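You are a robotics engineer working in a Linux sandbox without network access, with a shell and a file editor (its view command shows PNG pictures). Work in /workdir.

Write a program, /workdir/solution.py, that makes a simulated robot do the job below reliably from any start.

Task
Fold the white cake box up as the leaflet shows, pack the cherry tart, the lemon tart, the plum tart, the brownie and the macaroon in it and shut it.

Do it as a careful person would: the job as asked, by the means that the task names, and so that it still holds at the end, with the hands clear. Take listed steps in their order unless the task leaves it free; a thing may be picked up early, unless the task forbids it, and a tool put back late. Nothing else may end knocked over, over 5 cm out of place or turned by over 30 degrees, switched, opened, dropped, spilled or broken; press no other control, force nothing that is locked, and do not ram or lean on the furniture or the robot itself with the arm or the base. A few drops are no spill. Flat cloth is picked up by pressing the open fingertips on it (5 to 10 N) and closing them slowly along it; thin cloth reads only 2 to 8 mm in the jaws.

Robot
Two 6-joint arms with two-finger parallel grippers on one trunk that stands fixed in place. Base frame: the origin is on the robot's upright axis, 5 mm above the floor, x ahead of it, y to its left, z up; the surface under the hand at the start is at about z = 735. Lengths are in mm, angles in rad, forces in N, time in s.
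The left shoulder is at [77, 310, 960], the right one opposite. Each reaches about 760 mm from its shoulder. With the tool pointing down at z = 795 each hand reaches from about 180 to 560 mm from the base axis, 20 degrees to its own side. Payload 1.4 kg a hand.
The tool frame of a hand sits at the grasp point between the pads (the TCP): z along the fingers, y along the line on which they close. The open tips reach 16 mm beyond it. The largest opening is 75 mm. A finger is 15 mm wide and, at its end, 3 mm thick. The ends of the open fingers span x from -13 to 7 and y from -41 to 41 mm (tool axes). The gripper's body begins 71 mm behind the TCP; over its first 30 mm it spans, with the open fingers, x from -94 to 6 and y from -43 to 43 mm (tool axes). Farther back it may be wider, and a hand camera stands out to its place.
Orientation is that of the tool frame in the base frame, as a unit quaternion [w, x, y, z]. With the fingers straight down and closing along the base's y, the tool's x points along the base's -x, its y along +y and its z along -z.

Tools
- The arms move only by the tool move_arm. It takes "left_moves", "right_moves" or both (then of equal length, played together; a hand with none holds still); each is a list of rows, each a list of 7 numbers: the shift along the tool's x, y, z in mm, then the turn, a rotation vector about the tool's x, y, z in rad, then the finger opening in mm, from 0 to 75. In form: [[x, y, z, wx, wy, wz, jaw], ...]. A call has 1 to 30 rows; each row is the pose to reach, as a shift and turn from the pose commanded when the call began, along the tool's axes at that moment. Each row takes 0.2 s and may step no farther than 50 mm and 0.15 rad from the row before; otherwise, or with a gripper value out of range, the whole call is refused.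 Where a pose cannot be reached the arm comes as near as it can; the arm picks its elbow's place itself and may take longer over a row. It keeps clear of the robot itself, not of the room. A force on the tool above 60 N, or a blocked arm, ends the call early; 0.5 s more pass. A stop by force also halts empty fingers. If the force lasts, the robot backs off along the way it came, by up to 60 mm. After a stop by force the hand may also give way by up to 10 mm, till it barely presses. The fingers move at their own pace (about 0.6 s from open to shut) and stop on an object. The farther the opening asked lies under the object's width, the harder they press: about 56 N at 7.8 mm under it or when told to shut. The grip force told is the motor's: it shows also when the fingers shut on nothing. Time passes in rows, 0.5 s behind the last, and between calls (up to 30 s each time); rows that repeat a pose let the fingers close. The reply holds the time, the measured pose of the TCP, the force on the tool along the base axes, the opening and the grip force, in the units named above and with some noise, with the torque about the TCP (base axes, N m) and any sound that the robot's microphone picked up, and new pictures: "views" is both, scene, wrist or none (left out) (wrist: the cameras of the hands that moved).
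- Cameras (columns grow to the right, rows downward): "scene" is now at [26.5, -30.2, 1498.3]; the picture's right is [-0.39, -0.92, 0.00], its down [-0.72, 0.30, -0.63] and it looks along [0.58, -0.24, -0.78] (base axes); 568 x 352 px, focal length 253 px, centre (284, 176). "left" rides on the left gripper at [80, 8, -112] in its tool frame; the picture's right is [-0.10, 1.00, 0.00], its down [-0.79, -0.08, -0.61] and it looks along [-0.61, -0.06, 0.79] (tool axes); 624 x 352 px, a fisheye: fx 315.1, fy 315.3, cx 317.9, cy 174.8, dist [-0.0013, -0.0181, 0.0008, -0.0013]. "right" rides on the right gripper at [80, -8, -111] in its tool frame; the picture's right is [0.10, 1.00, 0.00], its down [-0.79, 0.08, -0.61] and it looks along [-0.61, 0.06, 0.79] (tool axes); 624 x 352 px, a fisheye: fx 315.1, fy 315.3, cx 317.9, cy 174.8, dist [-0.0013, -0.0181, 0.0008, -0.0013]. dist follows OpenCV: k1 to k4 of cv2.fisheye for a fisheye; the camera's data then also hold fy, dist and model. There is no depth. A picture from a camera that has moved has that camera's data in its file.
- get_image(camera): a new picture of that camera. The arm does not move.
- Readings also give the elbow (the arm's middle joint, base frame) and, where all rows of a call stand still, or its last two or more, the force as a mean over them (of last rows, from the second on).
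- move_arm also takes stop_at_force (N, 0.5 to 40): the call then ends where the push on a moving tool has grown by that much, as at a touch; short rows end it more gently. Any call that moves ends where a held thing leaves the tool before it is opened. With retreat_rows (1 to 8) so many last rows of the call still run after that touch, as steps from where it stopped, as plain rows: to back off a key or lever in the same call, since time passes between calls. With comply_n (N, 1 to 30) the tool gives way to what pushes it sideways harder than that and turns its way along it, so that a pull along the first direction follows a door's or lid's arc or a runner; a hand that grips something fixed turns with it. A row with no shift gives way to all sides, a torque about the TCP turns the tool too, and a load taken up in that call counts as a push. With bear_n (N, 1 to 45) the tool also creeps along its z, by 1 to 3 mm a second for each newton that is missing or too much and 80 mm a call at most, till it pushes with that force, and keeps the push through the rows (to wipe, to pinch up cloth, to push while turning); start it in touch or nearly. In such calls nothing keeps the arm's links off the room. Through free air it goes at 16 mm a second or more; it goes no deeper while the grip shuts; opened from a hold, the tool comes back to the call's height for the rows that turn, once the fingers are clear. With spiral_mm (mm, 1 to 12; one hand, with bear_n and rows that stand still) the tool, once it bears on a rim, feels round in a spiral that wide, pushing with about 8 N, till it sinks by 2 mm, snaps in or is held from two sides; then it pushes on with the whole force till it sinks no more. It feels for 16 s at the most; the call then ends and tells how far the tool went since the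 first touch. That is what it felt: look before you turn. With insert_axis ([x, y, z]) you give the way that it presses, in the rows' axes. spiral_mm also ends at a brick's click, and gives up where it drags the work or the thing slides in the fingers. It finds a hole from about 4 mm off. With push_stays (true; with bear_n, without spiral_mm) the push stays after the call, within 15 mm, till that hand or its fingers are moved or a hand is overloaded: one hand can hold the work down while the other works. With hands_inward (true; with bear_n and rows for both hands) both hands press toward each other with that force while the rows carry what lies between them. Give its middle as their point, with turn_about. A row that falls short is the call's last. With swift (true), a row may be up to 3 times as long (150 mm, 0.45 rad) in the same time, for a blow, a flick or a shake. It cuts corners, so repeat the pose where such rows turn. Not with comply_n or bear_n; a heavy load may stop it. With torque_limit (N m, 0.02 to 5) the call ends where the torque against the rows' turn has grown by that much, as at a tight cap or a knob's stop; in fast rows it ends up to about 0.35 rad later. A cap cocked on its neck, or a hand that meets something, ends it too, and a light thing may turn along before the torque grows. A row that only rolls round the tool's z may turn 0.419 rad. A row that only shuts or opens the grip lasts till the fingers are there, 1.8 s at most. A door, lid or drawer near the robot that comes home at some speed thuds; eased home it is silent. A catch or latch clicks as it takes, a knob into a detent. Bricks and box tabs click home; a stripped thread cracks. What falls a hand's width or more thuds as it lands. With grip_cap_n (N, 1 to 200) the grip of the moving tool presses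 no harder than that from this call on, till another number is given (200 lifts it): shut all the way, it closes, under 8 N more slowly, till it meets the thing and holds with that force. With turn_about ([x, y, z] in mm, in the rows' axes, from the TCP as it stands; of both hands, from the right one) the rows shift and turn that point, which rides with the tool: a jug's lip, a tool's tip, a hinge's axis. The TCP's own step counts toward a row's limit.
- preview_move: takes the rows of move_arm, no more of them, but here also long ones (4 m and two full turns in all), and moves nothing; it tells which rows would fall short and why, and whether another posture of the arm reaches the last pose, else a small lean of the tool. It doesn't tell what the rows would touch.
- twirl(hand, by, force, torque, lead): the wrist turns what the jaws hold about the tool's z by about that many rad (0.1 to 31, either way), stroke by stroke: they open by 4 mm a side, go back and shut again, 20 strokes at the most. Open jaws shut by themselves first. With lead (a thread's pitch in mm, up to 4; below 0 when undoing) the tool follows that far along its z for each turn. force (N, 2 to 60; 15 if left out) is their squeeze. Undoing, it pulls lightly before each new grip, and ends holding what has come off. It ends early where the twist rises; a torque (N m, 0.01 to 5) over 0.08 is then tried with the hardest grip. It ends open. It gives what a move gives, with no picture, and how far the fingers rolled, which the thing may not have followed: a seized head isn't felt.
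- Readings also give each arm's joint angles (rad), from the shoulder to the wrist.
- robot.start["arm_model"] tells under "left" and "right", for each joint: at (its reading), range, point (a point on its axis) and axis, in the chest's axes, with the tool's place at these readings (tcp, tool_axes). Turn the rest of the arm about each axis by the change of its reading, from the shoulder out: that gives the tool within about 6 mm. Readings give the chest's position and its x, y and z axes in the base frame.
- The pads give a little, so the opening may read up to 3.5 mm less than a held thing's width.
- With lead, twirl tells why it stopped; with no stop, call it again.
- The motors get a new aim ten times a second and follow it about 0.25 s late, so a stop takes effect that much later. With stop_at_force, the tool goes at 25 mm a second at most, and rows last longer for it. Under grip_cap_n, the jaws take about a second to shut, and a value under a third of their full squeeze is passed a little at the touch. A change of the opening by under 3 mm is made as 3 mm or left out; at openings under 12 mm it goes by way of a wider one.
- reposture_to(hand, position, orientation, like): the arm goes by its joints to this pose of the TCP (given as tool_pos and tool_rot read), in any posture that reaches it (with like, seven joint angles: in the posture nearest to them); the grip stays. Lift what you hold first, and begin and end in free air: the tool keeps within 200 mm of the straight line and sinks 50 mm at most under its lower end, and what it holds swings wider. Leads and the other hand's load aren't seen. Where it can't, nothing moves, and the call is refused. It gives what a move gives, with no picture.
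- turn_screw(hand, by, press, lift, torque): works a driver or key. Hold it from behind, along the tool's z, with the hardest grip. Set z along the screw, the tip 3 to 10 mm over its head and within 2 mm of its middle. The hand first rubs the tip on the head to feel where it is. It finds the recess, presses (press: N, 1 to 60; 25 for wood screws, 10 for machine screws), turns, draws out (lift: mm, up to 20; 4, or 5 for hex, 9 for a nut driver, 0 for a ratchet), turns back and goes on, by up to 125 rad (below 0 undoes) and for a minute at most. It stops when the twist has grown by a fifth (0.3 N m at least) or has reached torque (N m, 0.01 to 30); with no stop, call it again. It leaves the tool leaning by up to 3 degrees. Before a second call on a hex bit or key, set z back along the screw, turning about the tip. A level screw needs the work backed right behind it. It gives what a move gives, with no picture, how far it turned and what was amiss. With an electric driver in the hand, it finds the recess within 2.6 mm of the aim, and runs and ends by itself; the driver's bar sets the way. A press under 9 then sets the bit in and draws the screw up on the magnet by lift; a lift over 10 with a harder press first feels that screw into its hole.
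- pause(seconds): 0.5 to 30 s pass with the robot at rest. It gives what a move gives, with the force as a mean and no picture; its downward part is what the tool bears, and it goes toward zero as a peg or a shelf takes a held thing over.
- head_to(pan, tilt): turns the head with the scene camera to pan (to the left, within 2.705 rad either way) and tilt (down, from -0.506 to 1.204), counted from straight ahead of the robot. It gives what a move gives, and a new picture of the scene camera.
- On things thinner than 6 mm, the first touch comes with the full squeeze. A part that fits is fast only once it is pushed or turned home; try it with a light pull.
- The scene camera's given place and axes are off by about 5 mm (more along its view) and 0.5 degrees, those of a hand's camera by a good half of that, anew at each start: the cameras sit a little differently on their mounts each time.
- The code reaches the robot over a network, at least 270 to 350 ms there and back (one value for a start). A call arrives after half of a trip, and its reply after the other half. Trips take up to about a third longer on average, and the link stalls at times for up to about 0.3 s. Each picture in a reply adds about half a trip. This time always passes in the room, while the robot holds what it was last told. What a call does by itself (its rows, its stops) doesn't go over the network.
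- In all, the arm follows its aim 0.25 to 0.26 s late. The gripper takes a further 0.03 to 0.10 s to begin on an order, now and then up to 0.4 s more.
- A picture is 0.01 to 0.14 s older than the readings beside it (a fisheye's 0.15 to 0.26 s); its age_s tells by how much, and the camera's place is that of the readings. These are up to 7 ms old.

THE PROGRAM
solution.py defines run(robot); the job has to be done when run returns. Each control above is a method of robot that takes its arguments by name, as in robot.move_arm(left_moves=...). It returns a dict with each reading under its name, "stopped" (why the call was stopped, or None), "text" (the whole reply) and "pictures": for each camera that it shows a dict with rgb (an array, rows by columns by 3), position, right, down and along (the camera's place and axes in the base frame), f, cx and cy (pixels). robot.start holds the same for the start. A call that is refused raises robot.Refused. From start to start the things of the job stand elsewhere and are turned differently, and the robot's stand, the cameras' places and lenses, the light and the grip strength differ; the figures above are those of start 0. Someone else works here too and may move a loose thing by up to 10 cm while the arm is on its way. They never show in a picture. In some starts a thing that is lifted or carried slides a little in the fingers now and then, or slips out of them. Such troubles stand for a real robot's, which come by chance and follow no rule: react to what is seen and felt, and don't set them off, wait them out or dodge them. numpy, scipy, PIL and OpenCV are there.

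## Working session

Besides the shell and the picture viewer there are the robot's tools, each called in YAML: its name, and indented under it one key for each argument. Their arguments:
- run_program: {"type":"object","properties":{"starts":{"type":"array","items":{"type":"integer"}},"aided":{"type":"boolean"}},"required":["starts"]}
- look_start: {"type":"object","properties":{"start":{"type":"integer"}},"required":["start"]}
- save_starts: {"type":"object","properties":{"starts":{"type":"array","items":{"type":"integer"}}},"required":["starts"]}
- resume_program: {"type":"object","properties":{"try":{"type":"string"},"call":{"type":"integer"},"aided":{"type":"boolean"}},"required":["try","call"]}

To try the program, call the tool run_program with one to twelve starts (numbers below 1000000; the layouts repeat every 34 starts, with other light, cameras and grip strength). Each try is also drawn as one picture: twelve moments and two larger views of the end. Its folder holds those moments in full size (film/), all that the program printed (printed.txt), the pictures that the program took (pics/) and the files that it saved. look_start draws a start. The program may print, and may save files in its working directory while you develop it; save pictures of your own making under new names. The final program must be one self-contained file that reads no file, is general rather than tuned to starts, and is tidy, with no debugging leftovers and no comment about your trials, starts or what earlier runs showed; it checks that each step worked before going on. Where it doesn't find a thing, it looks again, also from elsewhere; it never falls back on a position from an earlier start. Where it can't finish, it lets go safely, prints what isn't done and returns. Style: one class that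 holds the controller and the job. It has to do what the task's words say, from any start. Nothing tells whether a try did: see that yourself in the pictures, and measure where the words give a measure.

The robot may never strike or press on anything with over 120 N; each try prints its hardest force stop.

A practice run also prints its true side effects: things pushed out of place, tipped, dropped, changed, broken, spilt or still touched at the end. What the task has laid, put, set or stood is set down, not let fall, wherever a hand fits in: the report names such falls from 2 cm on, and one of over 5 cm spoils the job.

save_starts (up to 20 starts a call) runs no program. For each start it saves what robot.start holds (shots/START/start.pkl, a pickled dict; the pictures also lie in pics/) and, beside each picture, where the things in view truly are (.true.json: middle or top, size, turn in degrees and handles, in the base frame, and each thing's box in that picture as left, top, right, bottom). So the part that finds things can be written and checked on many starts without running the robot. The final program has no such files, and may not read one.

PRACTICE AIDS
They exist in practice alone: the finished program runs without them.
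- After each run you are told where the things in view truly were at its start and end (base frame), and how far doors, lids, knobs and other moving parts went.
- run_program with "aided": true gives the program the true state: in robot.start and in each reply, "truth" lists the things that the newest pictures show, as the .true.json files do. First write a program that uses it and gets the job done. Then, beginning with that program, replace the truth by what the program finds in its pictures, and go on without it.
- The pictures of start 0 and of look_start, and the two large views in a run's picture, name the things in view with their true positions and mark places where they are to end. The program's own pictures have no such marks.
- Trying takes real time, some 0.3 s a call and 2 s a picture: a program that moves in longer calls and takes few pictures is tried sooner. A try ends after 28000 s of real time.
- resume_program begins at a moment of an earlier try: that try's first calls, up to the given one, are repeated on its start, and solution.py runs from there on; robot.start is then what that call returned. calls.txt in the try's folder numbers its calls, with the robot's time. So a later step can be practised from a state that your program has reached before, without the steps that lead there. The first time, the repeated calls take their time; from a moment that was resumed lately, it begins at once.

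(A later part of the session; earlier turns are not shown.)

```bash
cd /workdir && ls runs/029_start5 runs/029_start5/film runs/029_start5/pics | head -100; tail -40 runs/029_start5/printed.txt; ls start0 start0/pics; ls /workdir
```

```text
runs/029_start5:
calls.txt
film
film.png
log.pkl
pics
printed.txt
solution.py

runs/029_start5/film:
00_0s.png
01_26s.png
02_43s.png
03_60s.png
04_82s.png
05_94s.png
06_120s.png
07_134s.png
08_167s.png
09_200s.png
10_222s.png
11_261s.png

runs/029_start5/pics:
000_left.json
000_left.png
000_right.json
000_right.png
000_scene.json
000_scene.png
002_right.json
002_right.png
003_right.json
003_right.png
007_right.json
007_right.png
009_right.json
009_right.png
011_right.json
011_right.png
014_right.json
014_right.png
015_right.json
015_right.png
017_right.json
017_right.png
023_right.json
023_right.png
024_right.json
024_right.png
028_right.json
028_right.png
029_right.json
029_right.png
033_right.json
033_right.png
034_right.json
034_right.png
038_right.json
038_right.png
041_right.json
041_right.png
042_right.json
042_right.png
043_right.json
043_right.png
045_right.json
045_right.png
047_right.json
047_right.png
048_right.json
048_right.png
052_right.json
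052_right.png
053_right.json
053_right.png
054_right.json
054_right.png
056_right.json
056_right.png
057_right.json
057_right.png
059_right.json
059_right.png
062_right.json
062_right.png
064_right.json
064_right.png
065_right.json
065_right.png
067_right.json
067_right.png
070_right.json
070_right.png
071_right.json
071_right.png
074_right.json
074_right.png
075_right.json
075_right.png
3-8 sideR plan 58 was 57.6 w 56.7 g 9.2 -> 26 box[425, -177, 752] y-161 t0
8-11 sideR plan 148 was 137.6 w 19.2 g 6.3 -> 76 box[424, -177, 752] y-161 t0
sideL choice (60, 0.0, Stance(hand='right', flip=1, along=0, pitch=0))
11-17 sideL plan 58 was 57.5 w 57.5 g 11.4 -> 26 box[427, -176, 751] y-161 t0
17-20 sideL plan 148 was 88.5 w 36.5 g 8.0 -> 49 box[425, -176, 752] y-161 t0
   fit [138.7 173.7] box [ 426.5 -176.1  749.4] -161.2
20-23 sideL plan 148 was 141.4 w 22.4 g 9.7 -> 78 box[426, -176, 752] y-161 t0
fearR choice (51, np.float64(0.0), Stance(hand='right', flip=1, along=0, pitch=0))
   fit [174.7 206.2] box [ 425.  -175.5  749.4] -161.4
28 sideR=74 sideL=78 fearR=64 box[425, -176, 752] y-161 t0
fearL choice (60, np.float64(0.0), Stance(hand='right', flip=1, along=0, pitch=12))
   fit [134.9 171. ] box [ 425.8 -175.9  749.4] -161.4
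   fit [147.7 175.5] box [ 417.4 -172.6  749.4] -168.1
31 sideR=74 sideL=78 fearL=50 box[417, -173, 752] y-168 t0
bearR choice (60, np.float64(0.0), Stance(hand='right', flip=-1, along=0, pitch=0))
   fit [120.5 146.9] box [ 416.3 -173.4  749.4] -168.1
   fit [217.6 276.9] box [ 414.7 -171.4  749.4] -168.0
35 sideR=74 sideL=78 bearR=61 box[415, -171, 751] y-168 t0
bearL choice (60, np.float64(0.0), Stance(hand='right', flip=-1, along=0, pitch=12))
   fit [115.9 159.6] box [ 415.4 -170.8  749.4] -167.8
   fit [169. 203.] box [ 409.2 -179.2  749.4] -160.8
38 sideR=74 sideL=77 bearL=51 box[409, -179, 752] y-161 t0
top choice (60, 0.0, Stance(hand='right', flip=1, along=0, pitch=0))
38-43 top plan 53 was 40.7 w 59.9 g 9.8 -> 16 box[408, -177, 752] y-161 t0
43-45 top plan 67 was 56.6 w 58.0 g 11.2 -> 25 box[408, -176, 752] y-161 t0
   fit [127.9 152.9] box [ 408.1 -175.4  749.4] -161.2
45-48 top plan 150 was 75.5 w 47.3 g 10.6 -> 40 box[408, -176, 752] y-161 t0
   fit [137.6 166.6] box [ 408.  -174.4  749.4] -161.0
48-51 top plan 150 was 137.7 w 20.0 g 0.1 -> 76 box[408, -175, 752] y-161 t0
front=0 top=76 inner=1 fearR=64 fearL=51 sideR=74 sideL=77
curled 51
front choice (60, 0.0, Stance(hand='right', flip=1, along=0, pitch=0))
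   fit [178.6 212.3] box [ 408.  -174.6  749.4] -161.0
51-53 front plan 45 was 41.7 w 51.5 g 13.6 -> 13 box[408, -175, 752] y-161 t0
53-56 front plan 92 was 69.7 w 53.9 g 8.0 -> 28 box[408, -174, 752] y-161 t0
front=28 top=76 inner=1 fearR=64 fearL=54 sideR=71 sideL=71
tips False [-0. -0.  0.]
   fit [132.2 160. ] box [ 408.  -173.9  749.4] -161.0
   fit [208.9 251.8] box [ 408.  -174.7  749.4] -161.0
held 63
start0:
pics

start0/pics:
000_left.json
000_left.png
000_right.json
000_right.png
000_scene.json
000_scene.png
dev
pics
runs
shots
solution.py
start0
```

View /workdir/runs/029_start5/film.png

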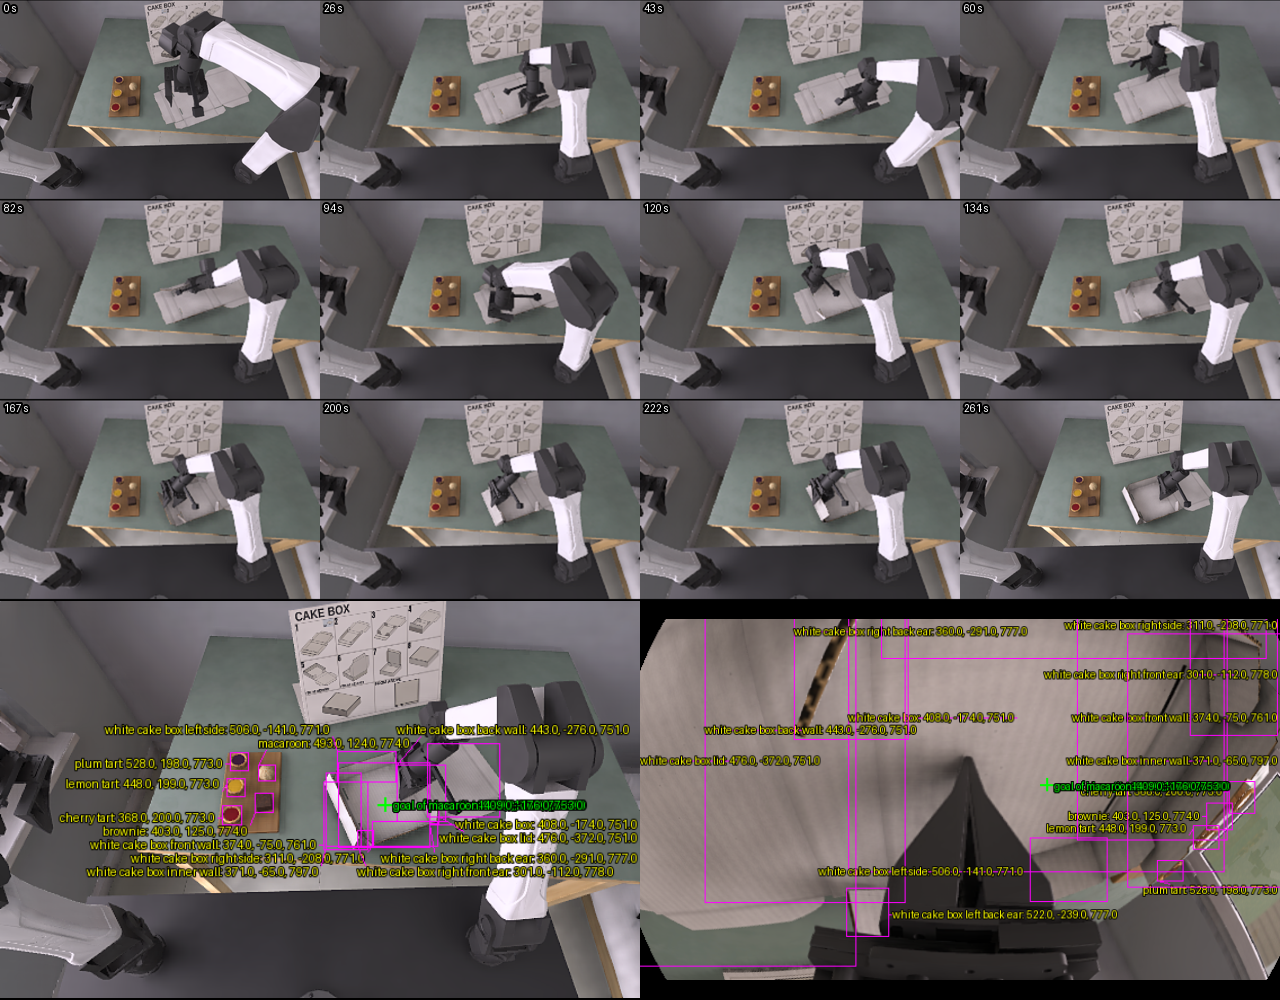

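```bash
cd /workdir && cat > dev/exp.py <<'E'
def clip(s,h='left',flip=-1,pitch=-8,al=-10):
    C=s.crease('front',al); w=lambda *a: tipway(C,flip,pitch,*a)
    r=s.travel(h,w(1,(-70,55),45,70).pose,70,hold=2,views='wrist'); sync(s,r); print('above',s.ncall)
    C=s.crease('front',al)
    def go(tag,*ways,**k):
        r=s.move(**{h:list(ways)},speed=k.pop('speed',40),hold=k.pop('hold',1),views='wrist',**k); where(s,h,C,tag)
    face=lambda a,r: np.array([0,1.5])+r*D(a)+1.5*D(a-90)
    go('push',w(1,(-42,22),45,70),w(1,(-24,14),45,70),*[w(1,face(a,22),45,70,f*D(a+90)) for a,f in ((55,3),(72,6),(90,8),(90,11))])
    go('roll 35',w(1,face(90,22),45,58,(11,0)),w(1,face(90,22),35,52,(11,-1.5)))
    go('roll 25',w(1,face(90,22),25,47,(11,-3)))
    go('roll 15',w(1,face(90,22),15,42,(11,-4)))
    go('roll 10',w(1,face(90,22),12,37,(11,-4)),w(1,face(90,22),10,32,(11,-4)))
    go('down',w(1,face(90,19),6,27,(11,-5)),w(1,face(90,15),3,22,(11,-6)))
    go('down',w(1,face(90,10),0,17,(11,-6)))
    go('squeeze',*[w(1,face(90,10),0,3,(8,-2))]*5,grip=25)
    go('open',w(1,face(90,10),0,35,(0,0)),w(1,(-8,12),0,35),w(1,(-8,80),0,35),grip=200)
def exp(s):
    Dev.quiet=True
    if s.ncall==23:
        for name in ('sideL','sideR'): fold(s,name,163,82,tries=2)
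        print('sides',s.ncall)
        for name in ('fearR','fearL','bearR','bearL'):
            s.fold_ear(name,choose(s,name,hands=('right',))); print(s.ncall,angs(s,('sideR','sideL',name)),s.tbox())
        fold(s,'top',150,60); print(angs(s)); print('curled',s.ncall)
        fold(s,'front',92,20); print(angs(s))
        s.travel('right',PARK['right'])
        r=s.travel('left',s.vantage('left',apply(s.box(),[0,20,0]),205),75,hold=2,views='wrist'); sync(s,r)
        r=s.travel('left',s.vantage('left',apply(s.box(),[0,-90,0]),230,(70,-70,40,-40)),75,hold=2,views='wrist'); sync(s,r)
        s.travel('left',PARK['left'])
        R=axes(s,0,(10,20)); hold(s,'right',(10,45),R,25); print('held',s.ncall)
    clip(s)
E
dev/mk.sh dev/exp.py runs/029_start5 23 && python3 dev/fake.py 5 | tail -30
```

```text
26-30 sideR plan 163 was None w 12.501602994175638 g 0.1 -> 92 box[426, -176, 752] y-161 t0
sides 30
fearR choice (49, np.float64(0.0), Stance(hand='right', flip=1, along=0, pitch=0))
35 sideR=76 sideL=78 fearR=-0 box[426, -176, 752] y-161 t0
fearL choice (60, np.float64(0.0), Stance(hand='right', flip=1, along=0, pitch=12))
38 sideR=76 sideL=78 fearL=1 box[426, -176, 752] y-161 t0
bearR choice (60, np.float64(0.0), Stance(hand='right', flip=-1, along=0, pitch=0))
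42 sideR=76 sideL=78 bearR=-0 box[426, -176, 752] y-161 t0
bearL choice (60, np.float64(0.0), Stance(hand='right', flip=-1, along=0, pitch=12))
45 sideR=76 sideL=78 bearL=1 box[426, -176, 752] y-161 t0
top choice (60, 0.0, Stance(hand='right', flip=1, along=0, pitch=0))
45-49 top plan 53 was None w 51.861912206276614 g 0.1 -> 24 box[426, -176, 752] y-161 t0
49-52 top plan 150 was None w 14.50697463769658 g 0.1 -> 84 box[426, -176, 752] y-161 t0
front=0 top=0 inner=0 fearR=-0 fearL=1 sideR=76 sideL=78
curled 52
front choice (60, 0.0, Stance(hand='right', flip=1, along=0, pitch=0))
52-55 front plan 50 was None w 47.21048934664519 g 0.1 -> 22 box[426, -176, 752] y-161 t0
front=0 top=0 inner=0 fearR=-0 fearL=1 sideR=76 sideL=78
held 62
above 64
65 push: out [ 72.  102.4] in [103.3 164.5] w 70.0 g 0.0 F [-0.2  0.3 -1.6]  box[426, -176, 752] y-161 t0
66 roll 35: out [79.3 94.5] in [109.8 136.2] w 52.0 g 0.0 F [-0.2  0.3 -1.6]  box[426, -176, 752] y-161 t0
67 roll 25: out [83.2 77. ] in [117.1 109.1] w 47.0 g 0.0 F [-0.2  0.3 -1.6]  box[426, -176, 752] y-161 t0
68 roll 15: out [88.1 61.7] in [122.8  85. ] w 42.0 g 0.0 F [-0.2  0.3 -1.6]  box[426, -176, 752] y-161 t0
69 roll 10: out [90.2 57.4] in [118.  73.] w 32.0 g 0.0 F [-0.2  0.3 -1.6]  box[426, -176, 752] y-161 t0
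70 down: out [88.9 31.6] in [109.3  39.7] w 22.0 g 0.0 F [-0.2  0.3 -1.6]  box[426, -176, 752] y-161 t0
71 down: out [89.9 24.1] in [105.9  29.6] w 17.0 g 0.0 F [-0.2  0.3 -1.6]  box[426, -176, 752] y-161 t0
72 squeeze: out [71.1 33.4] in [74.  34.2] w 3.0 g 0.0 F [-0.2  0.3 -1.6]  box[426, -176, 752] y-161 t0
73 open: out [-7.8 80.3] in [27.2 80.3] w 35.0 g 0.0 F [-0.2  0.3 -1.6]  box[426, -176, 752] y-161 t0
== start 5 time 284
```

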